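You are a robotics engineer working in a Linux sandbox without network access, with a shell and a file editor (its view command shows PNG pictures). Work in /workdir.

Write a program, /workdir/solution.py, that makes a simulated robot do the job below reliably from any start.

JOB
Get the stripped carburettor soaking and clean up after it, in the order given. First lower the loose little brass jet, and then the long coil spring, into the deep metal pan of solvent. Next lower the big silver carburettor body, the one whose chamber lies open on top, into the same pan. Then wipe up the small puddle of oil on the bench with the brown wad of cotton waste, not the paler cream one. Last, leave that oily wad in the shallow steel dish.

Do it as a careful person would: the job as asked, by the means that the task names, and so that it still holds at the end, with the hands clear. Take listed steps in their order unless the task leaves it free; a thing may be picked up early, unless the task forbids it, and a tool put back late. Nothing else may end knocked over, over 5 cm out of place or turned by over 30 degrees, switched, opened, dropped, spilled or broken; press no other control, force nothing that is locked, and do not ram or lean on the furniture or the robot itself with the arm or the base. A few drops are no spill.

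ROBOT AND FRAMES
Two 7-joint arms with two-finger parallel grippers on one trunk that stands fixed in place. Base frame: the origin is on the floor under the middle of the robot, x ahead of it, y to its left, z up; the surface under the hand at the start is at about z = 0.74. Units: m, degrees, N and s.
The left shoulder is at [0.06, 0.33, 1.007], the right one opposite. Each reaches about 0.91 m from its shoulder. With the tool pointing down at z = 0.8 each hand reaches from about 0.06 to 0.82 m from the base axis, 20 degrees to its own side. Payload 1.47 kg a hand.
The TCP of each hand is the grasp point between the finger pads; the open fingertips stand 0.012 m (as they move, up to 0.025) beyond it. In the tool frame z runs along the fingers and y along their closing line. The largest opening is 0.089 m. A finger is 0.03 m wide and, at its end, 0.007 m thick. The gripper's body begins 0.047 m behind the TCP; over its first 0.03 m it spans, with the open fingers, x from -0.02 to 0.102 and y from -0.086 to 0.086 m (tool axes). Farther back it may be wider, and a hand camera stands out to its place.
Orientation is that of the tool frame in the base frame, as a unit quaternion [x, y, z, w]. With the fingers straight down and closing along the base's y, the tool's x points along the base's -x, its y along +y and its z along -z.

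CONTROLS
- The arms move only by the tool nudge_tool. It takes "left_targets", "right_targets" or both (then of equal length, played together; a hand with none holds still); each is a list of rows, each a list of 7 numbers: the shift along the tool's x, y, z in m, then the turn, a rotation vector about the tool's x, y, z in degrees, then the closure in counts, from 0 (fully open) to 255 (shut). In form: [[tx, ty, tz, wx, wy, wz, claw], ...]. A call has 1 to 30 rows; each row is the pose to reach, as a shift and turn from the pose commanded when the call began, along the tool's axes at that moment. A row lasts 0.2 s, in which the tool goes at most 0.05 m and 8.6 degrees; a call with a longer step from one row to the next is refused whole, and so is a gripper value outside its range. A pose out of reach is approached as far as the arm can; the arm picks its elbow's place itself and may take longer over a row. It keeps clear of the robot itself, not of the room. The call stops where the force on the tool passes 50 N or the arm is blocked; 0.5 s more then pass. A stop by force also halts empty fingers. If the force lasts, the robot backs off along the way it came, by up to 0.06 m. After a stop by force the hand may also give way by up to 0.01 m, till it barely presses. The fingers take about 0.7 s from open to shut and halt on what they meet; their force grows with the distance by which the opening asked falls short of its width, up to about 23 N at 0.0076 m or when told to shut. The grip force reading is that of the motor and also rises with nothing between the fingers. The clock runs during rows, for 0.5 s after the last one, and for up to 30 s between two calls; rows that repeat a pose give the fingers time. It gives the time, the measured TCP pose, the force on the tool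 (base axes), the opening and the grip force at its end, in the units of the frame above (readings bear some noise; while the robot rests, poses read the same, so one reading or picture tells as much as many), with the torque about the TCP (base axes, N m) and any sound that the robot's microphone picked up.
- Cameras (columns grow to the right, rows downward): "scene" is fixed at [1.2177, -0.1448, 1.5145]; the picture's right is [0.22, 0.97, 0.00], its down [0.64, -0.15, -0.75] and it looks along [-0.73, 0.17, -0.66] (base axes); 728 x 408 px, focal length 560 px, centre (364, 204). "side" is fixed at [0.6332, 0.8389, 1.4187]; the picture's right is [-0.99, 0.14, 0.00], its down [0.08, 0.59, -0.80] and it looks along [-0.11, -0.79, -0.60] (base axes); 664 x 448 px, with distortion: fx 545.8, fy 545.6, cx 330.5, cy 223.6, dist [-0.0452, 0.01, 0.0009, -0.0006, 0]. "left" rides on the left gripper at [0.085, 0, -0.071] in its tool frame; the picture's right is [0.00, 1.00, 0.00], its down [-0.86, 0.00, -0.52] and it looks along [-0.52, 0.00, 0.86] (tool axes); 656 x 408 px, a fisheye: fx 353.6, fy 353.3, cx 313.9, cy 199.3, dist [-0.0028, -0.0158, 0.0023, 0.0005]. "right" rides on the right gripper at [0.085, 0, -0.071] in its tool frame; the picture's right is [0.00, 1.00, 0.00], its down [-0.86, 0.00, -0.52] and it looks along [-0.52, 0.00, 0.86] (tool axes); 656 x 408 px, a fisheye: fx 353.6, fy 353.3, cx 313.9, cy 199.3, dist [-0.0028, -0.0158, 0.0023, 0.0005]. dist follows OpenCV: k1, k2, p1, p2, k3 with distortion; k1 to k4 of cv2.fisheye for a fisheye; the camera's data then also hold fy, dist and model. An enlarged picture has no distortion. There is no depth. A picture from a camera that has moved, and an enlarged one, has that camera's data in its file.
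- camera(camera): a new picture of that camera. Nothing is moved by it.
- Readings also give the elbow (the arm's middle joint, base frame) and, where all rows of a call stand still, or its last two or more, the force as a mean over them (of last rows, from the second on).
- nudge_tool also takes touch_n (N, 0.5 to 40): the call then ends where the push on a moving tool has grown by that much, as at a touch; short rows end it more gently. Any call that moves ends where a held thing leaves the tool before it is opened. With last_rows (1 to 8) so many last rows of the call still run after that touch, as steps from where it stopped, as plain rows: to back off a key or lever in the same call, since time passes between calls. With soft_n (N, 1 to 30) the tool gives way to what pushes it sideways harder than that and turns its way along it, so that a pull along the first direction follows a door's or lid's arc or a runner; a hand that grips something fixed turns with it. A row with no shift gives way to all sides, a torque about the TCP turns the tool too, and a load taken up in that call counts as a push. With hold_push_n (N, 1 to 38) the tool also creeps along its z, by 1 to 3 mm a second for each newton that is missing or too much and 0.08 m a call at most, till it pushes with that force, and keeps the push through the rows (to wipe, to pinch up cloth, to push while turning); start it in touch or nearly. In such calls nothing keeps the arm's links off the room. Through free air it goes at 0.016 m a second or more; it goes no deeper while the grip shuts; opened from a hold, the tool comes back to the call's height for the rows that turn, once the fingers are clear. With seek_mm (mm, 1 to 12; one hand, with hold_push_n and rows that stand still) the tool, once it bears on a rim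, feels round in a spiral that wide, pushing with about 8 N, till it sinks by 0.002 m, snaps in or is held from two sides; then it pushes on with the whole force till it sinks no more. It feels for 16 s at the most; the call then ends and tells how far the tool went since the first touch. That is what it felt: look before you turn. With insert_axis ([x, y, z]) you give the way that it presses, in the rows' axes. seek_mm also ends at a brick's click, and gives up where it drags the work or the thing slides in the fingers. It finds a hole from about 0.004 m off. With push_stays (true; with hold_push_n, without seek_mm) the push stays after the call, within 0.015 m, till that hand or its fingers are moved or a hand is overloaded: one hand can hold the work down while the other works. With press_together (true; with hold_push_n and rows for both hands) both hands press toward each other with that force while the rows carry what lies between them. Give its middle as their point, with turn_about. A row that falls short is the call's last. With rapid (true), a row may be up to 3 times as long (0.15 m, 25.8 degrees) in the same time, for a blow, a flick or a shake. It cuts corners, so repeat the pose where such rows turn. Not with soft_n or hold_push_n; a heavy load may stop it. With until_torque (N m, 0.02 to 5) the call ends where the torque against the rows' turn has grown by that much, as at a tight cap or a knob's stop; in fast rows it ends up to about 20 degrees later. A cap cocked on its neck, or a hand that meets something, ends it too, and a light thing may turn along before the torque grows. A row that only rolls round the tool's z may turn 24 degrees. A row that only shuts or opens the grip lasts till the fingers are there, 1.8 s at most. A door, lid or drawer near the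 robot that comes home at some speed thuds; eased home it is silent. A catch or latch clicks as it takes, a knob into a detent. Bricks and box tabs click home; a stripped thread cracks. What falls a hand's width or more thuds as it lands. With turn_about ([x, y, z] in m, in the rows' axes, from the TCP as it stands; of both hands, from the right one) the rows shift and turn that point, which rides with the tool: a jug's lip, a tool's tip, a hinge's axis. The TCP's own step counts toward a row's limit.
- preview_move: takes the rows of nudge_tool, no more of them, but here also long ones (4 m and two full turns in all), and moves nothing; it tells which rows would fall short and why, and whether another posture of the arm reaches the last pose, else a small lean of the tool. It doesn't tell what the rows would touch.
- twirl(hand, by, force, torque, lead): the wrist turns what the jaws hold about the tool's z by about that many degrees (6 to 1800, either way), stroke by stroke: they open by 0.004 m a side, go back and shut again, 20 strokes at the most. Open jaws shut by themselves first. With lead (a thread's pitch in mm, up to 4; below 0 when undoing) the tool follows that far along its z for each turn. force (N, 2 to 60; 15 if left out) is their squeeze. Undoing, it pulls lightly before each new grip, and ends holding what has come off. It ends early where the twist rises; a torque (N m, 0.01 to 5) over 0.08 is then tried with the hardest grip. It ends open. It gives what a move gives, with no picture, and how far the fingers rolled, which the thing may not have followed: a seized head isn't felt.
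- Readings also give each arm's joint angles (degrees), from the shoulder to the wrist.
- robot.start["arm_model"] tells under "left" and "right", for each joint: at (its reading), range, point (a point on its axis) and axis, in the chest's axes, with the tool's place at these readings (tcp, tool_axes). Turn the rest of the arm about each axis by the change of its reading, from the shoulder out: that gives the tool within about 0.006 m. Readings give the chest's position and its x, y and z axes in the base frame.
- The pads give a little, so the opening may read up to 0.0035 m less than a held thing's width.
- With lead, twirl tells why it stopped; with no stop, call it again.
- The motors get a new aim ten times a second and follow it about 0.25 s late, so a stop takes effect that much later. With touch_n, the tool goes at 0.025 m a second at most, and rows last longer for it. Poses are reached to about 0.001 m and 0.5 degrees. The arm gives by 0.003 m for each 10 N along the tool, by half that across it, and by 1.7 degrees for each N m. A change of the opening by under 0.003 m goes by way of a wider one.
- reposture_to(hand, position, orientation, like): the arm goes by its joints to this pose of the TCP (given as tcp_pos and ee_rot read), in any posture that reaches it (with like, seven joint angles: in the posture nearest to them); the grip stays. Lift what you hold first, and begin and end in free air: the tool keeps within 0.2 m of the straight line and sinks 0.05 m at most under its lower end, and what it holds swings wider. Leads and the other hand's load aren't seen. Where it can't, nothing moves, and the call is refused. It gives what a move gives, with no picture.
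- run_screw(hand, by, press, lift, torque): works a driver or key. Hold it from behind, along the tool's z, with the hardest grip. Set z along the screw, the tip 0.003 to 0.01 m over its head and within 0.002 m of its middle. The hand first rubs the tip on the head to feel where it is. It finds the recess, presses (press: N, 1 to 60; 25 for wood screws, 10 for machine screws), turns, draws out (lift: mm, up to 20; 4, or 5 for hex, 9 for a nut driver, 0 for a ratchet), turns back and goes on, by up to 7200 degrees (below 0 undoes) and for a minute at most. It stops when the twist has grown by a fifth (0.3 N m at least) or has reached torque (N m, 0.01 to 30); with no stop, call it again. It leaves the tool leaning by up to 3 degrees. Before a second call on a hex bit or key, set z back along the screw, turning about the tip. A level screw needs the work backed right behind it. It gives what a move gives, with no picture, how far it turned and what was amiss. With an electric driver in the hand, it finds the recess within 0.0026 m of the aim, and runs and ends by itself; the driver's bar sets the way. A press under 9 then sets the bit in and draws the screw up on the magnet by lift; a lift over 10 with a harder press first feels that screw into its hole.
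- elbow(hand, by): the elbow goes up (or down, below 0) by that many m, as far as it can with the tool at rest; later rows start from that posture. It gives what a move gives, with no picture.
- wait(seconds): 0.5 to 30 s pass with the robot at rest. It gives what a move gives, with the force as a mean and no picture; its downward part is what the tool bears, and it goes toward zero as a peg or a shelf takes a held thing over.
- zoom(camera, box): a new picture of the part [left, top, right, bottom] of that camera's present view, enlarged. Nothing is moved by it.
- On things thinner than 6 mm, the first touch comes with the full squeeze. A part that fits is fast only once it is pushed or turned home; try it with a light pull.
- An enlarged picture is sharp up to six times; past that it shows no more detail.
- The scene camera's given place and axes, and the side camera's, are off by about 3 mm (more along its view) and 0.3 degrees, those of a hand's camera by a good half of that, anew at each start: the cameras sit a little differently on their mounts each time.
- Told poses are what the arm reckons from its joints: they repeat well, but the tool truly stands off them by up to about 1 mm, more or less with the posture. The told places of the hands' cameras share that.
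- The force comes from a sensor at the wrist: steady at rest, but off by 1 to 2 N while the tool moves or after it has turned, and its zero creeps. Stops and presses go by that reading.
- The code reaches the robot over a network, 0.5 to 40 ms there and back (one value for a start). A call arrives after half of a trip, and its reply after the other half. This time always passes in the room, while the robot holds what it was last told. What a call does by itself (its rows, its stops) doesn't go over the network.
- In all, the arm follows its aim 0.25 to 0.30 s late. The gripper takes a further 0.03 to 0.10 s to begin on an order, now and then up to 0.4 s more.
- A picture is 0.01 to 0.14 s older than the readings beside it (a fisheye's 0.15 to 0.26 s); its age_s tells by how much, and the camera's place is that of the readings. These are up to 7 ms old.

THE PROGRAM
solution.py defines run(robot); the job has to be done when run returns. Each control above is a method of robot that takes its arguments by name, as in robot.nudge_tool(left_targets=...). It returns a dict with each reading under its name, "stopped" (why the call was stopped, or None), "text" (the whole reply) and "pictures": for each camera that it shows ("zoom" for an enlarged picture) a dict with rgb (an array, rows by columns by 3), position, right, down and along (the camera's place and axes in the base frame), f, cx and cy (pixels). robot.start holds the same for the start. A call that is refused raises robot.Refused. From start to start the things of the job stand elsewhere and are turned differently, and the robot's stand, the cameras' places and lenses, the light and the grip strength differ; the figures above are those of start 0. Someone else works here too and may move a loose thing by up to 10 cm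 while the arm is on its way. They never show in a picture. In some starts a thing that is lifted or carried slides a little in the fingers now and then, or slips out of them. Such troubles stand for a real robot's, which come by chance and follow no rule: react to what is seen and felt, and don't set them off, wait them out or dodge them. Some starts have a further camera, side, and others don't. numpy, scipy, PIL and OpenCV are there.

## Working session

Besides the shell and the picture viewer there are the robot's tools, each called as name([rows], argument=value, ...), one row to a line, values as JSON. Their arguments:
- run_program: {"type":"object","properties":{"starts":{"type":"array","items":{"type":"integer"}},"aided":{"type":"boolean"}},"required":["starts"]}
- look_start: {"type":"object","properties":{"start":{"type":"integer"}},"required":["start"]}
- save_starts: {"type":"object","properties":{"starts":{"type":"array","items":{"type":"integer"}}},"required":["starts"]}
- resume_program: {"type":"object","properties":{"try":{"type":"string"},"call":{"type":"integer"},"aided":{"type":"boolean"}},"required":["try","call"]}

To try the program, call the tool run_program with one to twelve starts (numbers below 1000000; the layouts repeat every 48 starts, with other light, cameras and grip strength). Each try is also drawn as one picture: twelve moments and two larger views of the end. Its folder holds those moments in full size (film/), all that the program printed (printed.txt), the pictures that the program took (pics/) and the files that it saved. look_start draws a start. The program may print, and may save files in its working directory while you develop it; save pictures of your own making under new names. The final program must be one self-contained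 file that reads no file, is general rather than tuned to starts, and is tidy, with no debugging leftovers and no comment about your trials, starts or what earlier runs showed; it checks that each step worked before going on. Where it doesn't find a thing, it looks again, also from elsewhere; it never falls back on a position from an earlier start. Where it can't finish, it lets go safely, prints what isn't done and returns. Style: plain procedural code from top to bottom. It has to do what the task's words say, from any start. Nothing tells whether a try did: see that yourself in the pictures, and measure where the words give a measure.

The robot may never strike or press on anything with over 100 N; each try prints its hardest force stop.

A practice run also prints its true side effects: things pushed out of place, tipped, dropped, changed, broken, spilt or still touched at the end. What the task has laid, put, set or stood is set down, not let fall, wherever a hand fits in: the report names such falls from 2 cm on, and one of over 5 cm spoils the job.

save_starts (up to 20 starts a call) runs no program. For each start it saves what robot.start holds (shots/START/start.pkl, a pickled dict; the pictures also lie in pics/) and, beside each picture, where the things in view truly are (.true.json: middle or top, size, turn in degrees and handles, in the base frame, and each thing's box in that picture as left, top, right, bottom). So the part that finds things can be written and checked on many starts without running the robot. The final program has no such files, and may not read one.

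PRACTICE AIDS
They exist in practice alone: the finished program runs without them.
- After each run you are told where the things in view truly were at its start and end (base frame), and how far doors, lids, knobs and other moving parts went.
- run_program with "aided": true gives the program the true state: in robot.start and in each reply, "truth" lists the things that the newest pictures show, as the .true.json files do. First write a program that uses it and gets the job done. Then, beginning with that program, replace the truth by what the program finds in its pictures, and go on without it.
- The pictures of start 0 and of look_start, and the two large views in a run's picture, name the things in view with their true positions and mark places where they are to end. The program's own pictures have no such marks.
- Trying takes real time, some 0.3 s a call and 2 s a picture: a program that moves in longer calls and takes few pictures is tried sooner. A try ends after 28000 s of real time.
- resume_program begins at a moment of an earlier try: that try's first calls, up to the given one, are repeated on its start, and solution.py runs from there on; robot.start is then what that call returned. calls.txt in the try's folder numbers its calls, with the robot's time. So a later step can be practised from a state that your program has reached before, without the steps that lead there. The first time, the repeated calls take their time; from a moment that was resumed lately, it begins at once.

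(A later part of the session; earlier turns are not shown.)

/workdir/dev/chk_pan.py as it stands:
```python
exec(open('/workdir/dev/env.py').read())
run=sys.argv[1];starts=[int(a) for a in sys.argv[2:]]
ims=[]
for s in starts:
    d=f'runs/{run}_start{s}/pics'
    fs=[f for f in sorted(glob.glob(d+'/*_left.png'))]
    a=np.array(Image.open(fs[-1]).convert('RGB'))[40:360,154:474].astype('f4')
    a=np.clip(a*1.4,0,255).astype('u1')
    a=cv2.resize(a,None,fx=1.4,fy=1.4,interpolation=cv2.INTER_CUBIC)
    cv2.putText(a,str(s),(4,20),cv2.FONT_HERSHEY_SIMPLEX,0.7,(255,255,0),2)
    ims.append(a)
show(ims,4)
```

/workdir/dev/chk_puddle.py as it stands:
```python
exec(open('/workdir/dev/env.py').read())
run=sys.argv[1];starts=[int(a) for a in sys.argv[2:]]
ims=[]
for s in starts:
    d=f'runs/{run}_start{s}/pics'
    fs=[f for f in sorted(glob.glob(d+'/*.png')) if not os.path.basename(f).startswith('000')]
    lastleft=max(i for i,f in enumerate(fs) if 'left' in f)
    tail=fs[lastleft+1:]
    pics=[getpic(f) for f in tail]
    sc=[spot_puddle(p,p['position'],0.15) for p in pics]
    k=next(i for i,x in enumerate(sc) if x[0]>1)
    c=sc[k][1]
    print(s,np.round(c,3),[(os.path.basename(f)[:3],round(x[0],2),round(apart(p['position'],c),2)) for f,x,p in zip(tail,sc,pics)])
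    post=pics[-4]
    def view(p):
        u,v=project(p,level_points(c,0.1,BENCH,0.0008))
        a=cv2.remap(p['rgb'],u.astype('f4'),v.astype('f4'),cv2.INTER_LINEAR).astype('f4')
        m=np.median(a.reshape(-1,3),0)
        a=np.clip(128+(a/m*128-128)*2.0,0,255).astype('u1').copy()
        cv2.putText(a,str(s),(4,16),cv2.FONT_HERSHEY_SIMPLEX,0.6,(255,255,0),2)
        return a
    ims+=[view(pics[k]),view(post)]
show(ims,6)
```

View /workdir/dev/m.png

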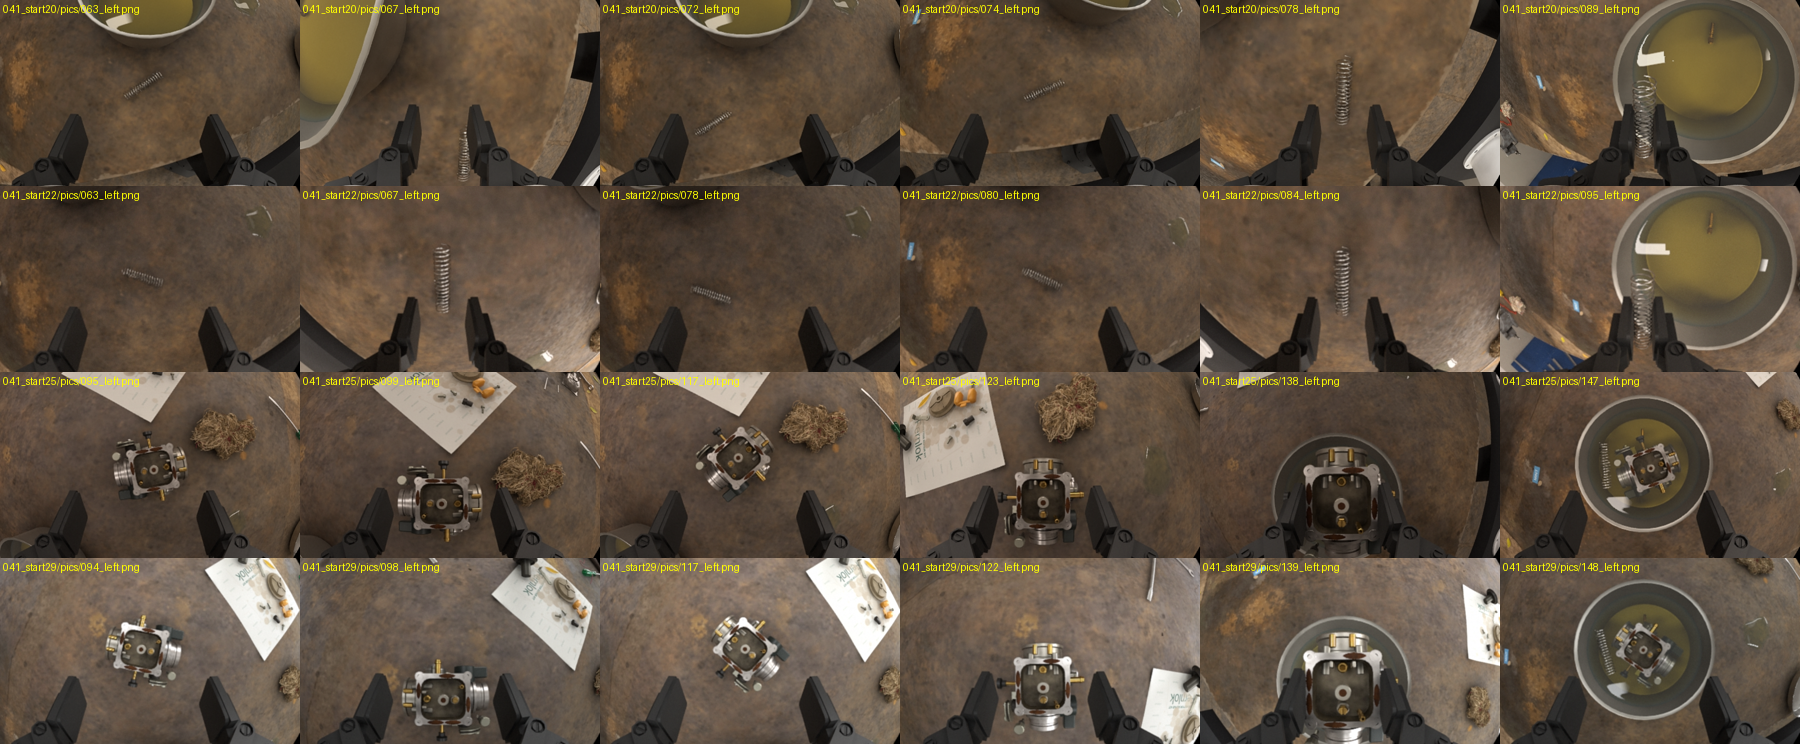

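run_program(starts=[32,33,34,35,36,37,38,39,40,41,42,43])

```text
start 32: the program ran to its end; ended at 303 s after 153 calls; force stops 0; side effects: none; picture: runs/042_start32/film.png
truly, at the start (base frame, m): main jet middle [0.396, 0.04, 0.743], turned -90.0 degrees; wash pan middle [0.586, 0.421, 0.791], turned 11.0 degrees; slide spring middle [0.351, -0.056, 0.748], turned 96.0 degrees; stripped carburettor middle [0.659, 0.099, 0.785], turned 107.0 degrees; oily cotton waste middle [0.717, -0.034, 0.756]; steel parts dish middle [0.413, -0.203, 0.761], turned -92.0 degrees; idle screw middle [0.671, 0.142, 0.819], turned to 180.0 degrees (shut 0.0, open 540.0); big screwdriver middle [0.657, -0.261, 0.753], turned 33.0 degrees
truly, at the end (base frame, m): main jet middle [0.638, 0.431, 0.747], turned -80.0 degrees; wash pan middle [0.586, 0.421, 0.791], turned 11.0 degrees; slide spring middle [0.576, 0.481, 0.809], turned 174.0 degrees; stripped carburettor middle [0.579, 0.414, 0.789], turned 107.0 degrees; oily cotton waste middle [0.41, -0.205, 0.77]; steel parts dish middle [0.413, -0.203, 0.761], turned -92.0 degrees; idle screw middle [0.591, 0.458, 0.823], turned to 180.0 degrees (shut 0.0, open 540.0); pilot jet middle [0.577, 0.422, 0.827], turned 107.0 degrees; throttle lever middle [0.603, 0.448, 0.791], turned to -0.0 degrees (shut 0.0, open 75.0); pebble middle [0.562, 0.647, 0.742], turned -40.0 degrees; choke knob middle [0.624, 0.422, 0.797], slid to 0.0 (shut 0.0, open 0.013); fallen leaf middle [0.305, 0.742, 0.742], turned -125.0 degrees; sweet wrapper middle [0.583, 0.659, 0.74], its own corners [[0.561, 0.656, 0.74], [0.599, 0.645, 0.74], [0.605, 0.662, 0.74], [0.567, 0.674, 0.74]], 100% lying open; fallen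 leaf middle [0.37, 0.83, 0.742], turned 153.0 degrees; big screwdriver middle [0.657, -0.261, 0.753], turned 33.0 degrees
truly, parts that move: idle screw turns from 0 (shut) to 540 (open) degrees: 180 at the start, 180 to 180 on the way, 180 at the end; choke knob slides from 0 (shut) to 13 (open) mm: 0 at the start, 0 to 0 on the way, 0 at the end; throttle lever turns from 0 (shut) to 75 (open) degrees: -0 at the start, -0 to -0 on the way, -0 at the end
All done.

start 33: the program ran to its end; ended at 290 s after 155 calls; force stops 0; side effects: none; picture: runs/042_start33/film.png
truly, at the start (base frame, m): main jet middle [0.396, -0.01, 0.743], turned -90.0 degrees; wash pan middle [0.522, 0.279, 0.791], turned -13.0 degrees; slide spring middle [0.275, 0.038, 0.748], turned -69.0 degrees; stripped carburettor middle [0.729, 0.241, 0.785], turned -32.0 degrees; oily cotton waste middle [0.717, -0.084, 0.756]; steel parts dish middle [0.439, -0.322, 0.761], turned 173.0 degrees; choke knob middle [0.7, 0.205, 0.793], slid to 0.0 (shut 0.0, open 0.013)
truly, at the end (base frame, m): main jet middle [0.576, 0.274, 0.747], turned -97.0 degrees; wash pan middle [0.522, 0.279, 0.791], turned -13.0 degrees; slide spring middle [0.534, 0.342, 0.809], turned -32.0 degrees; stripped carburettor middle [0.516, 0.279, 0.789], turned -32.0 degrees; oily cotton waste middle [0.435, -0.32, 0.77]; steel parts dish middle [0.439, -0.322, 0.761], turned 173.0 degrees; pebble middle [0.562, 0.597, 0.742], turned -40.0 degrees; fallen leaf middle [0.305, 0.692, 0.742], turned -125.0 degrees; sweet wrapper middle [0.583, 0.609, 0.74], its own corners [[0.561, 0.606, 0.74], [0.599, 0.595, 0.74], [0.605, 0.612, 0.74], [0.567, 0.624, 0.74]], 100% lying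 open; fallen leaf middle [0.37, 0.78, 0.742], turned 153.0 degrees; pilot jet middle [0.522, 0.275, 0.827], turned -32.0 degrees; big screwdriver middle [0.657, -0.311, 0.753], turned 33.0 degrees; choke knob middle [0.487, 0.243, 0.797], slid to 0.0 (shut 0.0, open 0.013); idle screw middle [0.535, 0.238, 0.823], turned to 180.0 degrees (shut 0.0, open 540.0); throttle lever middle [0.519, 0.237, 0.791], turned to -0.0 degrees (shut 0.0, open 75.0)
truly, parts that move: choke knob slides from 0 (shut) to 13 (open) mm: 0 at the start, 0 to 0 on the way, 0 at the end; idle screw turns from 0 (shut) to 540 (open) degrees: 180 at the start, 180 to 180 on the way, 180 at the end; throttle lever turns from 0 (shut) to 75 (open) degrees: -0 at the start, -0 to -0 on the way, -0 at the end
All done.

start 34: the program ran to its end; ended at 305 s after 157 calls; force stops 0; side effects: none; picture: runs/042_start34/film.png
truly, at the start (base frame, m): main jet middle [0.396, -0.06, 0.743], turned -90.0 degrees; wash pan middle [0.55, 0.293, 0.791], turned -78.0 degrees; slide spring middle [0.413, -0.12, 0.748], turned 119.0 degrees; stripped carburettor middle [0.776, 0.28, 0.785], turned -119.0 degrees; oily cotton waste middle [0.717, -0.134, 0.756]; steel parts dish middle [0.419, -0.301, 0.761], turned -27.0 degrees; idle screw middle [0.737, 0.259, 0.819], turned to 180.0 degrees (shut 0.0, open 540.0)
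truly, at the end (base frame, m): main jet middle [0.601, 0.29, 0.747], turned -94.0 degrees; wash pan middle [0.55, 0.293, 0.791], turned -78.0 degrees; slide spring middle [0.549, 0.359, 0.809], turned -163.0 degrees; stripped carburettor middle [0.546, 0.291, 0.789], turned -120.0 degrees; oily cotton waste middle [0.413, -0.299, 0.77]; steel parts dish middle [0.419, -0.301, 0.761], turned -27.0 degrees; fallen leaf middle [0.305, 0.642, 0.742], turned -125.0 degrees; pebble middle [0.562, 0.547, 0.742], turned -40.0 degrees; fallen leaf middle [0.37, 0.73, 0.742], turned 153.0 degrees; sweet wrapper middle [0.583, 0.559, 0.74], its own corners [[0.561, 0.556, 0.74], [0.599, 0.545, 0.74], [0.605, 0.562, 0.74], [0.567, 0.574, 0.74]], 100% lying open; choke knob middle [0.509, 0.318, 0.797], slid to 0.0 (shut 0.0, open 0.013); big screwdriver middle [0.656, -0.361, 0.753], turned 33.0 degrees; pilot jet middle [0.542, 0.284, 0.827], turned -120.0 degrees; idle screw middle [0.506, 0.269, 0.823], turned to 180.0 degrees (shut 0.0, open 540.0); throttle lever middle [0.505, 0.285, 0.791], turned to -0.0 degrees (shut 0.0, open 75.0)
truly, parts that move: idle screw turns from 0 (shut) to 540 (open) degrees: 180 at the start, 180 to 180 on the way, 180 at the end; throttle lever turns from 0 (shut) to 75 (open) degrees: -0 at the start, -0 to -0 on the way, -0 at the end; choke knob slides from 0 (shut) to 13 (open) mm: 0 at the start, 0 to 0 on the way, 0 at the end
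All done.

start 35: the program ran to its end; ended at 285 s after 153 calls; force stops 0; side effects: none; picture: runs/042_start35/film.png
truly, at the start (base frame, m): main jet middle [0.346, 0.04, 0.743], turned -90.0 degrees; wash pan middle [0.572, 0.445, 0.791], turned 158.0 degrees; slide spring middle [0.368, 0.397, 0.748], turned 16.0 degrees; stripped carburettor middle [0.527, 0.19, 0.785], turned 35.0 degrees; oily cotton waste middle [0.667, -0.034, 0.756]; steel parts dish middle [0.324, -0.164, 0.761], turned -46.0 degrees; idle screw middle [0.572, 0.192, 0.819], turned to 180.0 degrees (shut 0.0, open 540.0); choke knob middle [0.548, 0.149, 0.793], slid to 0.0 (shut 0.0, open 0.013); throttle lever middle [0.567, 0.177, 0.787], turned to -0.0 degrees (shut 0.0, open 75.0)
truly, at the end (base frame, m): main jet middle [0.622, 0.456, 0.747], turned -77.0 degrees; wash pan middle [0.572, 0.445, 0.791], turned 158.0 degrees; slide spring middle [0.546, 0.503, 0.809], turned 40.0 degrees; stripped carburettor middle [0.561, 0.441, 0.789], turned 35.0 degrees; oily cotton waste middle [0.326, -0.168, 0.77]; steel parts dish middle [0.324, -0.164, 0.761], turned -46.0 degrees; pilot jet middle [0.567, 0.445, 0.827], turned 35.0 degrees; idle screw middle [0.605, 0.443, 0.823], turned to 180.0 degrees (shut 0.0, open 540.0); pebble middle [0.512, 0.647, 0.742], turned -40.0 degrees; sweet wrapper middle [0.533, 0.659, 0.74], its own corners [[0.511, 0.656, 0.74], [0.549, 0.645, 0.74], [0.555, 0.662, 0.74], [0.517, 0.674, 0.74]], 100% lying open; choke knob middle [0.582, 0.4, 0.797], slid to -0.0 (shut 0.0, open 0.013); throttle lever middle [0.6, 0.428, 0.791], turned to -0.0 degrees (shut 0.0, open 75.0); fallen leaf middle [0.255, 0.742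, 0.742], turned -125.0 degrees; big screwdriver middle [0.607, -0.261, 0.753], turned 33.0 degrees; fallen leaf middle [0.32, 0.83, 0.742], turned 153.0 degrees
truly, parts that move: idle screw turns from 0 (shut) to 540 (open) degrees: 180 at the start, 180 to 180 on the way, 180 at the end; choke knob slides from 0 (shut) to 13 (open) mm: 0 at the start, 0 to 0 on the way, -0 at the end; throttle lever turns from 0 (shut) to 75 (open) degrees: -0 at the start, -0 to -0 on the way, -0 at the end
All done.

start 36: the program ran to its end; ended at 297 s after 155 calls; force stops 0; side effects: none; picture: runs/042_start36/film.png
truly, at the start (base frame, m): main jet middle [0.396, 0.04, 0.743], turned -90.0 degrees; wash pan middle [0.548, 0.43, 0.791], turned 123.0 degrees; slide spring middle [0.313, 0.104, 0.748], turned -49.0 degrees; stripped carburettor middle [0.666, 0.163, 0.785], turned 48.0 degrees; oily cotton waste middle [0.717, -0.034, 0.756]; steel parts dish middle [0.374, -0.335, 0.761], turned -32.0 degrees; idle screw middle [0.709, 0.175, 0.819], turned to 180.0 degrees (shut 0.0, open 540.0)
truly, at the end (base frame, m): main jet middle [0.599, 0.443, 0.747], turned -77.0 degrees; wash pan middle [0.548, 0.43, 0.791], turned 123.0 degrees; slide spring middle [0.516, 0.495, 0.809], turned 32.0 degrees; stripped carburettor middle [0.539, 0.425, 0.789], turned 47.0 degrees; oily cotton waste middle [0.368, -0.332, 0.771]; steel parts dish middle [0.374, -0.335, 0.761], turned -32.0 degrees; pilot jet middle [0.544, 0.431, 0.827], turned 47.0 degrees; idle screw middle [0.582, 0.437, 0.823], turned to 180.0 degrees (shut 0.0, open 540.0); throttle lever middle [0.58, 0.421, 0.791], turned to -0.0 degrees (shut 0.0, open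 75.0); choke knob middle [0.568, 0.39, 0.797], slid to -0.0 (shut 0.0, open 0.013); pebble middle [0.562, 0.647, 0.742], turned -40.0 degrees; fallen leaf middle [0.305, 0.742, 0.742], turned -125.0 degrees; sweet wrapper middle [0.583, 0.659, 0.74], its own corners [[0.561, 0.656, 0.74], [0.599, 0.645, 0.74], [0.605, 0.662, 0.74], [0.567, 0.674, 0.74]], 100% lying open; fallen leaf middle [0.37, 0.83, 0.742], turned 153.0 degrees; big screwdriver middle [0.657, -0.261, 0.753], turned 33.0 degrees
truly, parts that move: idle screw turns from 0 (shut) to 540 (open) degrees: 180 at the start, 180 to 180 on the way, 180 at the end; choke knob slides from 0 (shut) to 13 (open) mm: 0 at the start, 0 to 0 on the way, -0 at the end; throttle lever turns from 0 (shut) to 75 (open) degrees: -0 at the start, -0 to -0 on the way, -0 at the end
All done.

start 37: the program ran to its end; ended at 308 s after 159 calls; force stops 0; side effects: none; picture: runs/042_start37/film.png
truly, at the start (base frame, m): main jet middle [0.396, 0.04, 0.743], turned -90.0 degrees; wash pan middle [0.583, 0.316, 0.791], turned 173.0 degrees; slide spring middle [0.473, 0.115, 0.748], turned 139.0 degrees; stripped carburettor middle [0.791, 0.373, 0.785], turned -166.0 degrees; oily cotton waste middle [0.717, -0.034, 0.756]; steel parts dish middle [0.345, -0.179, 0.761], turned -50.0 degrees
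truly, at the end (base frame, m): main jet middle [0.635, 0.315, 0.747], turned -91.0 degrees; wash pan middle [0.583, 0.316, 0.791], turned 173.0 degrees; slide spring middle [0.578, 0.392, 0.809], turned -175.0 degrees; stripped carburettor middle [0.578, 0.309, 0.789], turned -166.0 degrees; oily cotton waste middle [0.343, -0.182, 0.77]; steel parts dish middle [0.345, -0.179, 0.761], turned -50.0 degrees; pebble middle [0.562, 0.647, 0.742], turned -40.0 degrees; idle screw middle [0.536, 0.323, 0.823], turned to 180.0 degrees (shut 0.0, open 540.0); choke knob middle [0.573, 0.355, 0.797], slid to 0.0 (shut 0.0, open 0.013); fallen leaf middle [0.305, 0.742, 0.742], turned -125.0 degrees; sweet wrapper middle [0.583, 0.659, 0.74], its own corners [[0.561, 0.656, 0.74], [0.599, 0.645, 0.74], [0.605, 0.662, 0.74], [0.567, 0.674, 0.74]], 100% lying open; throttle lever middle [0.546, 0.335, 0.791], turned to -0.0 degrees (shut 0.0, open 75.0); pilot jet middle [0.571, 0.308, 0.827], turned -166.0 degrees; fallen leaf middle [0.37, 0.83, 0.742], turned 153.0 degrees; big screwdriver middle [0.657, -0.261, 0.753], turned 33.0 degrees
truly, parts that move: idle screw turns from 0 (shut) to 540 (open) degrees: 180 at the start, 180 to 180 on the way, 180 at the end; throttle lever turns from 0 (shut) to 75 (open) degrees: -0 at the start, -0 to -0 on the way, -0 at the end; choke knob slides from 0 (shut) to 13 (open) mm: 0 at the start, 0 to 0 on the way, 0 at the end
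All done.

start 38: the program ran to its end; ended at 313 s after 168 calls; force stops 0; side effects: none; picture: runs/042_start38/film.png
truly, at the start (base frame, m): main jet middle [0.346, -0.01, 0.743], turned -90.0 degrees; wash pan middle [0.521, 0.174, 0.791], turned -33.0 degrees; slide spring middle [0.356, 0.339, 0.748], turned 95.0 degrees; stripped carburettor middle [0.763, 0.244, 0.785], turned 130.0 degrees; oily cotton waste middle [0.667, -0.084, 0.756]; steel parts dish middle [0.345, -0.373, 0.761], turned -43.0 degrees
truly, at the end (base frame, m): main jet middle [0.57, 0.157, 0.747], turned -108.0 degrees; wash pan middle [0.521, 0.174, 0.791], turned -33.0 degrees; slide spring middle [0.544, 0.23, 0.809], turned -33.0 degrees; stripped carburettor middle [0.514, 0.17, 0.789], turned 131.0 degrees; oily cotton waste middle [0.339, -0.37, 0.77]; steel parts dish middle [0.345, -0.373, 0.761], turned -43.0 degrees; pebble middle [0.512, 0.597, 0.742], turned -40.0 degrees; sweet wrapper middle [0.533, 0.609, 0.74], its own corners [[0.511, 0.606, 0.74], [0.549, 0.595, 0.74], [0.555, 0.612, 0.74], [0.516, 0.624, 0.74]], 100% lying open; fallen leaf middle [0.255, 0.692, 0.742], turned -125.0 degrees; big screwdriver middle [0.607, -0.311, 0.753], turned 33.0 degrees; fallen leaf middle [0.32, 0.78, 0.742], turned 153.0 degrees; idle screw middle [0.506, 0.214, 0.823], turned to 180.0 degrees (shut 0.0, open 540.0); throttle lever middle [0.522, 0.21, 0.791], turned to -0.0 degrees (shut 0.0, open 75.0); pilot jet middle [0.509, 0.175, 0.827], turned 131.0 degrees; choke knob middle [0.552, 0.195, 0.797], slid to 0.0 (shut 0.0, open 0.013)
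truly, parts that move: idle screw turns from 0 (shut) to 540 (open) degrees: 180 at the start, 180 to 180 on the way, 180 at the end; choke knob slides from 0 (shut) to 13 (open) mm: 0 at the start, 0 to 0 on the way, 0 at the end; throttle lever turns from 0 (shut) to 75 (open) degrees: -0 at the start, -0 to -0 on the way, -0 at the end
All done.

start 39: the program ran to its end; ended at 312 s after 157 calls; force stops 0; side effects: none; picture: runs/042_start39/film.png
truly, at the start (base frame, m): main jet middle [0.346, 0.04, 0.743], turned -90.0 degrees; wash pan middle [0.547, 0.411, 0.791], turned 32.0 degrees; slide spring middle [0.315, -0.051, 0.748], turned 48.0 degrees; stripped carburettor middle [0.49, 0.139, 0.785], turned -19.0 degrees; oily cotton waste middle [0.667, -0.034, 0.756]; steel parts dish middle [0.292, -0.239, 0.761], turned -14.0 degrees; pilot jet middle [0.497, 0.136, 0.823], turned -19.0 degrees; idle screw middle [0.518, 0.104, 0.819], turned to 180.0 degrees (shut 0.0, open 540.0); choke knob middle [0.469, 0.097, 0.793], slid to 0.0 (shut 0.0, open 0.013); throttle lever middle [0.503, 0.099, 0.787], turned to -0.0 degrees (shut 0.0, open 75.0); pebble middle [0.512, 0.647, 0.742], turned -40.0 degrees; sweet wrapper middle [0.533, 0.659, 0.74], its own corners [[0.511, 0.656, 0.74], [0.549, 0.645, 0.74], [0.555, 0.662, 0.74], [0.516, 0.674, 0.74]], 100% lying open
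truly, at the end (base frame, m): main jet middle [0.598, 0.419, 0.747], turned -79.0 degrees; wash pan middle [0.547, 0.411, 0.791], turned 32.0 degrees; slide spring middle [0.545, 0.475, 0.809], turned 157.0 degrees; stripped carburettor middle [0.54, 0.409, 0.789], turned -19.0 degrees; oily cotton waste middle [0.29, -0.242, 0.77]; steel parts dish middle [0.292, -0.239, 0.761], turned -14.0 degrees; pebble middle [0.512, 0.647, 0.742], turned -40.0 degrees; choke knob middle [0.519, 0.368, 0.797], slid to 0.0 (shut 0.0, open 0.013); idle screw middle [0.568, 0.375, 0.823], turned to 180.0 degrees (shut 0.0, open 540.0); sweet wrapper middle [0.533, 0.659, 0.74], its own corners [[0.511, 0.656, 0.74], [0.549, 0.645, 0.74], [0.555, 0.662, 0.74], [0.516, 0.674, 0.74]], 100% lying open; throttle lever middle [0.553, 0.37, 0.791], turned to -0.0 degrees (shut 0.0, open 75.0); fallen leaf middle [0.255, 0.742, 0.742], turned -125.0 degrees; big screwdriver middle [0.607, -0.261, 0.753], turned 33.0 degrees; fallen leaf middle [0.32, 0.83, 0.742], turned 153.0 degrees
truly, parts that move: idle screw turns from 0 (shut) to 540 (open) degrees: 180 at the start, 180 to 180 on the way, 180 at the end; choke knob slides from 0 (shut) to 13 (open) mm: 0 at the start, 0 to 0 on the way, 0 at the end; throttle lever turns from 0 (shut) to 75 (open) degrees: -0 at the start, -0 to -0 on the way, -0 at the end
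All done.

start 40: the program ran to its end; ended at 333 s after 173 calls; force stops 0; side effects: none; picture: runs/042_start40/film.png
truly, at the start (base frame, m): main jet middle [0.396, -0.01, 0.743], turned -90.0 degrees; wash pan middle [0.6, 0.325, 0.791], turned -46.0 degrees; slide spring middle [0.371, 0.337, 0.748], turned -41.0 degrees; stripped carburettor middle [0.72, 0.096, 0.785], turned -90.0 degrees; oily cotton waste middle [0.717, -0.084, 0.756]; steel parts dish middle [0.409, -0.21, 0.761], turned -117.0 degrees
truly, at the end (base frame, m): main jet middle [0.651, 0.323, 0.747], turned -88.0 degrees; wash pan middle [0.6, 0.325, 0.791], turned -46.0 degrees; slide spring middle [0.601, 0.388, 0.809], turned -5.0 degrees; stripped carburettor middle [0.596, 0.321, 0.789], turned -90.0 degrees; oily cotton waste middle [0.408, -0.213, 0.77]; steel parts dish middle [0.409, -0.21, 0.761], turned -117.0 degrees; pebble middle [0.562, 0.597, 0.742], turned -40.0 degrees; sweet wrapper middle [0.583, 0.609, 0.74], its own corners [[0.561, 0.606, 0.74], [0.599, 0.595, 0.74], [0.605, 0.612, 0.74], [0.566, 0.624, 0.74]], 100% lying open; choke knob middle [0.55, 0.327, 0.797], slid to 0.0 (shut 0.0, open 0.013); fallen leaf middle [0.37, 0.78, 0.742], turned 153.0 degrees; pilot jet middle [0.596, 0.313, 0.827], turned -90.0 degrees; idle screw middle [0.572, 0.283, 0.823], turned to 180.0 degrees (shut 0.0, open 540.0); big screwdriver middle [0.657, -0.311, 0.753], turned 33.0 degrees; throttle lever middle [0.563, 0.296, 0.791], turned to -0.0 degrees (shut 0.0, open 75.0)
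truly, parts that move: idle screw turns from 0 (shut) to 540 (open) degrees: 180 at the start, 180 to 180 on the way, 180 at the end; throttle lever turns from 0 (shut) to 75 (open) degrees: -0 at the start, -0 to -0 on the way, -0 at the end; choke knob slides from 0 (shut) to 13 (open) mm: 0 at the start, 0 to 0 on the way, 0 at the end
All done.

start 41: the program ran to its end; ended at 302 s after 156 calls; force stops 0; side effects: none; picture: runs/042_start41/film.png
truly, at the start (base frame, m): main jet middle [0.396, -0.01, 0.743], turned -90.0 degrees; wash pan middle [0.534, 0.358, 0.791], turned -76.0 degrees; slide spring middle [0.381, -0.07, 0.748], turned 92.0 degrees; stripped carburettor middle [0.786, 0.29, 0.785], turned 41.0 degrees; oily cotton waste middle [0.717, -0.084, 0.756]; steel parts dish middle [0.414, -0.384, 0.761], turned 91.0 degrees
truly, at the end (base frame, m): main jet middle [0.586, 0.359, 0.747], turned -85.0 degrees; wash pan middle [0.534, 0.358, 0.791], turned -76.0 degrees; slide spring middle [0.511, 0.425, 0.809], turned -162.0 degrees; stripped carburettor middle [0.526, 0.355, 0.789], turned 42.0 degrees; oily cotton waste middle [0.409, -0.38, 0.77]; steel parts dish middle [0.414, -0.384, 0.761], turned 91.0 degrees; pilot jet middle [0.531, 0.36, 0.827], turned 42.0 degrees; pebble middle [0.562, 0.597, 0.742], turned -40.0 degrees; fallen leaf middle [0.305, 0.692, 0.742], turned -125.0 degrees; idle screw middle [0.57, 0.362, 0.823], turned to 180.0 degrees (shut 0.0, open 540.0); sweet wrapper middle [0.583, 0.609, 0.74], its own corners [[0.561, 0.606, 0.74], [0.599, 0.595, 0.74], [0.605, 0.612, 0.74], [0.567, 0.624, 0.74]], 100% lying open; throttle lever middle [0.567, 0.347, 0.791], turned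 to -0.0 degrees (shut 0.0, open 75.0); fallen leaf middle [0.37, 0.78, 0.742], turned 153.0 degrees; choke knob middle [0.552, 0.317, 0.797], slid to 0.0 (shut 0.0, open 0.013); big screwdriver middle [0.657, -0.311, 0.753], turned 33.0 degrees
truly, parts that move: idle screw turns from 0 (shut) to 540 (open) degrees: 180 at the start, 180 to 180 on the way, 180 at the end; choke knob slides from 0 (shut) to 13 (open) mm: 0 at the start, 0 to 0 on the way, 0 at the end; throttle lever turns from 0 (shut) to 75 (open) degrees: -0 at the start, -0 to -0 on the way, -0 at the end
All done.

start 42: the program ran to its end; ended at 315 s after 157 calls; force stops 0; side effects: none; picture: runs/042_start42/film.png
truly, at the start (base frame, m): main jet middle [0.346, -0.01, 0.743], turned -90.0 degrees; wash pan middle [0.526, 0.44, 0.791], turned 78.0 degrees; slide spring middle [0.248, -0.054, 0.748], turned 36.0 degrees; stripped carburettor middle [0.64, 0.097, 0.785], turned -164.0 degrees; oily cotton waste middle [0.667, -0.084, 0.756]; steel parts dish middle [0.34, -0.212, 0.761], turned 134.0 degrees; idle screw middle [0.597, 0.109, 0.819], turned to 180.0 degrees (shut 0.0, open 540.0); throttle lever middle [0.607, 0.122, 0.787], turned to -0.0 degrees (shut 0.0, open 75.0); choke knob middle [0.633, 0.142, 0.793], slid to 0.0 (shut 0.0, open 0.013); big screwdriver middle [0.607, -0.311, 0.753], turned 33.0 degrees
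truly, at the end (base frame, m): main jet middle [0.575, 0.45, 0.747], turned -77.0 degrees; wash pan middle [0.526, 0.44, 0.791], turned 78.0 degrees; slide spring middle [0.508, 0.514, 0.809], turned -166.0 degrees; stripped carburettor middle [0.521, 0.432, 0.789], turned -163.0 degrees; oily cotton waste middle [0.339, -0.213, 0.77]; steel parts dish middle [0.34, -0.212, 0.761], turned 134.0 degrees; idle screw middle [0.478, 0.444, 0.823], turned to 180.0 degrees (shut 0.0, open 540.0); pilot jet middle [0.514, 0.429, 0.827], turned -163.0 degrees; choke knob middle [0.514, 0.477, 0.797], slid to 0.0 (shut 0.0, open 0.013); throttle lever middle [0.487, 0.456, 0.791], turned to -0.0 degrees (shut 0.0, open 75.0); pebble middle [0.512, 0.597, 0.742], turned -40.0 degrees; sweet wrapper middle [0.533, 0.609, 0.74], its own corners [[0.511, 0.606, 0.74], [0.549, 0.595, 0.74], [0.555, 0.612, 0.74], [0.516, 0.624, 0.74]], 100% lying open; fallen leaf middle [0.255, 0.692, 0.742], turned -125.0 degrees; big screwdriver middle [0.607, -0.311, 0.753], turned 33.0 degrees; fallen leaf middle [0.32, 0.78, 0.742], turned 153.0 degrees
truly, parts that move: idle screw turns from 0 (shut) to 540 (open) degrees: 180 at the start, 180 to 180 on the way, 180 at the end; throttle lever turns from 0 (shut) to 75 (open) degrees: -0 at the start, -0 to -0 on the way, -0 at the end; choke knob slides from 0 (shut) to 13 (open) mm: 0 at the start, 0 to 0 on the way, 0 at the end
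All done.

start 43: the program ran to its end; ended at 313 s after 162 calls; force stops 0; side effects: none; picture: runs/042_start43/film.png
truly, at the start (base frame, m): main jet middle [0.396, -0.06, 0.743], turned -90.0 degrees; wash pan middle [0.682, 0.29, 0.791], turned -76.0 degrees; slide spring middle [0.283, 0.132, 0.748], turned -11.0 degrees; stripped carburettor middle [0.671, 0.001, 0.785], turned -140.0 degrees; oily cotton waste middle [0.717, -0.134, 0.756]; steel parts dish middle [0.334, -0.262, 0.761], turned -137.0 degrees; idle screw middle [0.626, -0.004, 0.819], turned to 180.0 degrees (shut 0.0, open 540.0); choke knob middle [0.646, 0.04, 0.793], slid to 0.0 (shut 0.0, open 0.013); throttle lever middle [0.631, 0.011, 0.787], turned to -0.0 degrees (shut 0.0, open 75.0)
truly, at the end (base frame, m): main jet middle [0.738, 0.288, 0.747], turned -94.0 degrees; wash pan middle [0.682, 0.29, 0.791], turned -76.0 degrees; slide spring middle [0.681, 0.349, 0.809], turned 5.0 degrees; stripped carburettor middle [0.678, 0.287, 0.789], turned -141.0 degrees; oily cotton waste middle [0.326, -0.259, 0.77]; steel parts dish middle [0.334, -0.262, 0.761], turned -137.0 degrees; pebble middle [0.562, 0.547, 0.742], turned -40.0 degrees; fallen leaf middle [0.37, 0.73, 0.742], turned 153.0 degrees; sweet wrapper middle [0.583, 0.559, 0.74], its own corners [[0.561, 0.556, 0.74], [0.599, 0.545, 0.74], [0.605, 0.562, 0.74], [0.567, 0.574, 0.74]], 100% lying open; big screwdriver middle [0.656, -0.361, 0.753], turned 33.0 degrees; choke knob middle [0.654, 0.326, 0.797], slid to 0.0 (shut 0.0, open 0.013); idle screw middle [0.634, 0.281, 0.823], turned to 180.0 degrees (shut 0.0, open 540.0); throttle lever middle [0.638, 0.297, 0.791],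 turned to -0.0 degrees (shut 0.0, open 75.0); pilot jet middle [0.672, 0.282, 0.827], turned -141.0 degrees
truly, parts that move: idle screw turns from 0 (shut) to 540 (open) degrees: 180 at the start, 180 to 180 on the way, 180 at the end; choke knob slides from 0 (shut) to 13 (open) mm: 0 at the start, 0 to 0 on the way, 0 at the end; throttle lever turns from 0 (shut) to 75 (open) degrees: -0 at the start, -0 to -0 on the way, -0 at the end
All done.
```

```bash
cd /workdir; S="32 33 34 35 36 37 38 39 40 41 42 43"; python3 dev/chk_pan.py 042 $S && cp dev/m.png dev/m_pan.png; python3 dev/chk_puddle.py 042 $S | cut -c1-60; for s in $S; do echo -n "$s: "; ls runs/042_start$s/pics/*.png | xargs -n1 basename | grep -v 000_ | sed 's/_left.png/L/;s/_right.png/R/' | tr '\n' ' '; echo; done
```

```text
32 [0.532 0.02 ] [('126', 2.35, np.float64(0.0)), ('128', 2.
33 [ 0.533 -0.031] [('128', 2.43, np.float64(0.01)), ('130',
34 [ 0.53  -0.076] [('129', 2.75, np.float64(0.02)), ('131',
35 [0.483 0.021] [('125', 2.33, np.float64(0.0)), ('127', 2.
36 [0.534 0.016] [('127', 2.31, np.float64(0.0)), ('129', 2.
37 [0.527 0.014] [('128', 2.63, np.float64(0.01)), ('130', 2
38 [ 0.477 -0.037] [('138', 2.64, np.float64(0.0)), ('140', 
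39 [0.477 0.012] [('126', 2.63, np.float64(0.01)), ('128', 2
40 [ 0.525 -0.038] [('143', 2.65, np.float64(0.02)), ('145',
41 [ 0.532 -0.028] [('129', 2.38, np.float64(0.01)), ('131',
42 [ 0.475 -0.037] [('125', 2.66, np.float64(0.0)), ('127', 
43 [ 0.528 -0.085] [('134', 2.65, np.float64(0.0)), ('136', 
32: 007R 010R 014L 016L 018L 021L 023L 027R 030R 034L 038L 050L 059L 060L 063L 067L 079L 087L 088L 091L 092L 094L 096L 100L 112L 121L 122L 126R 128R 130R 134R 170R 172R 182R 185R 
33: 007R 010R 014L 016L 018L 021L 023L 027R 030R 034L 038L 050L 059L 060L 063L 067L 079L 087L 088L 091L 092L 094L 096L 100L 114L 124L 125L 128R 130R 133R 136R 173R 175R 185R 187R 
34: 007R 010R 014L 016L 018L 021L 023L 027R 030R 034L 038L 049L 059L 060L 063L 065L 069L 080L 089L 090L 092L 093L 095L 097L 101L 115L 125L 126L 129R 131R 133R 137R 174R 176R 186R 188R 
35: 007R 010R 014L 016L 018L 021L 023L 027R 030R 034L 038L 050L 059L 060L 063L 067L 078L 087L 088L 090L 091L 093L 095L 099L 111L 120L 121L 125R 127R 129R 132R 169R 171R 181R 184R 
36: 007R 010R 014L 016L 018L 021L 023L 027R 030R 034L 038L 050L 059L 060L 063L 067L 078L 087L 088L 090L 091L 093L 095L 099L 113L 123L 124L 127R 129R 131R 135R 172R 174R 184R 186R 
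37: 007R 010R 014L 016L 018L 021L 023L 027R 030R 034L 038L 050L 059L 060L 063L 067L 078L 087L 088L 090L 091L 093L 095L 099L 114L 123L 124L 128R 130R 132R 135R 177R 179R 189R 191R 
38: 007R 010R 014L 016L 018L 021L 023L 027R 030R 034L 038L 050L 059L 060L 063L 067L 072L 074L 078L 089L 098L 099L 101L 102L 104L 106L 110L 124L 134L 135L 138R 140R 142R 146R 187R 189R 199R 201R 
39: 007R 010R 014L 016L 018L 021L 023L 027R 030R 034L 038L 050L 059L 060L 063L 067L 079L 087L 088L 091L 092L 094L 096L 099L 112L 121L 122L 126R 128R 130R 133R 175R 177R 187R 189R 
40: 007R 010R 014L 016L 018L 021L 023L 027R 030R 034L 038L 050L 052L 056L 067L 076L 077L 080L 084L 095L 103L 104L 106L 107L 110L 112L 115L 129L 139L 140L 143R 145R 147R 151R 192R 194R 204R 206R 
41: 007R 010R 014L 016L 018L 021L 023L 027R 030R 034L 038L 050L 059L 060L 063L 067L 079L 087L 088L 091L 092L 094L 096L 100L 115L 124L 125L 129R 131R 133R 137R 173R 175R 185R 188R 
42: 007R 010R 014L 016L 018L 021L 023L 027R 030R 034L 038L 049L 058L 059L 062L 066L 078L 086L 087L 090L 091L 093L 095L 099L 111L 120L 121L 125R 127R 129R 132R 174R 176R 186R 188R 
43: 007R 010R 014L 016L 018L 021L 023L 027R 030R 034L 038L 049L 058L 059L 062L 066L 070L 074L 085L 094L 095L 097L 098L 100L 102L 106L 120L 130L 131L 134R 136R 138R 142R 178R 180R 190R 192R 
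```

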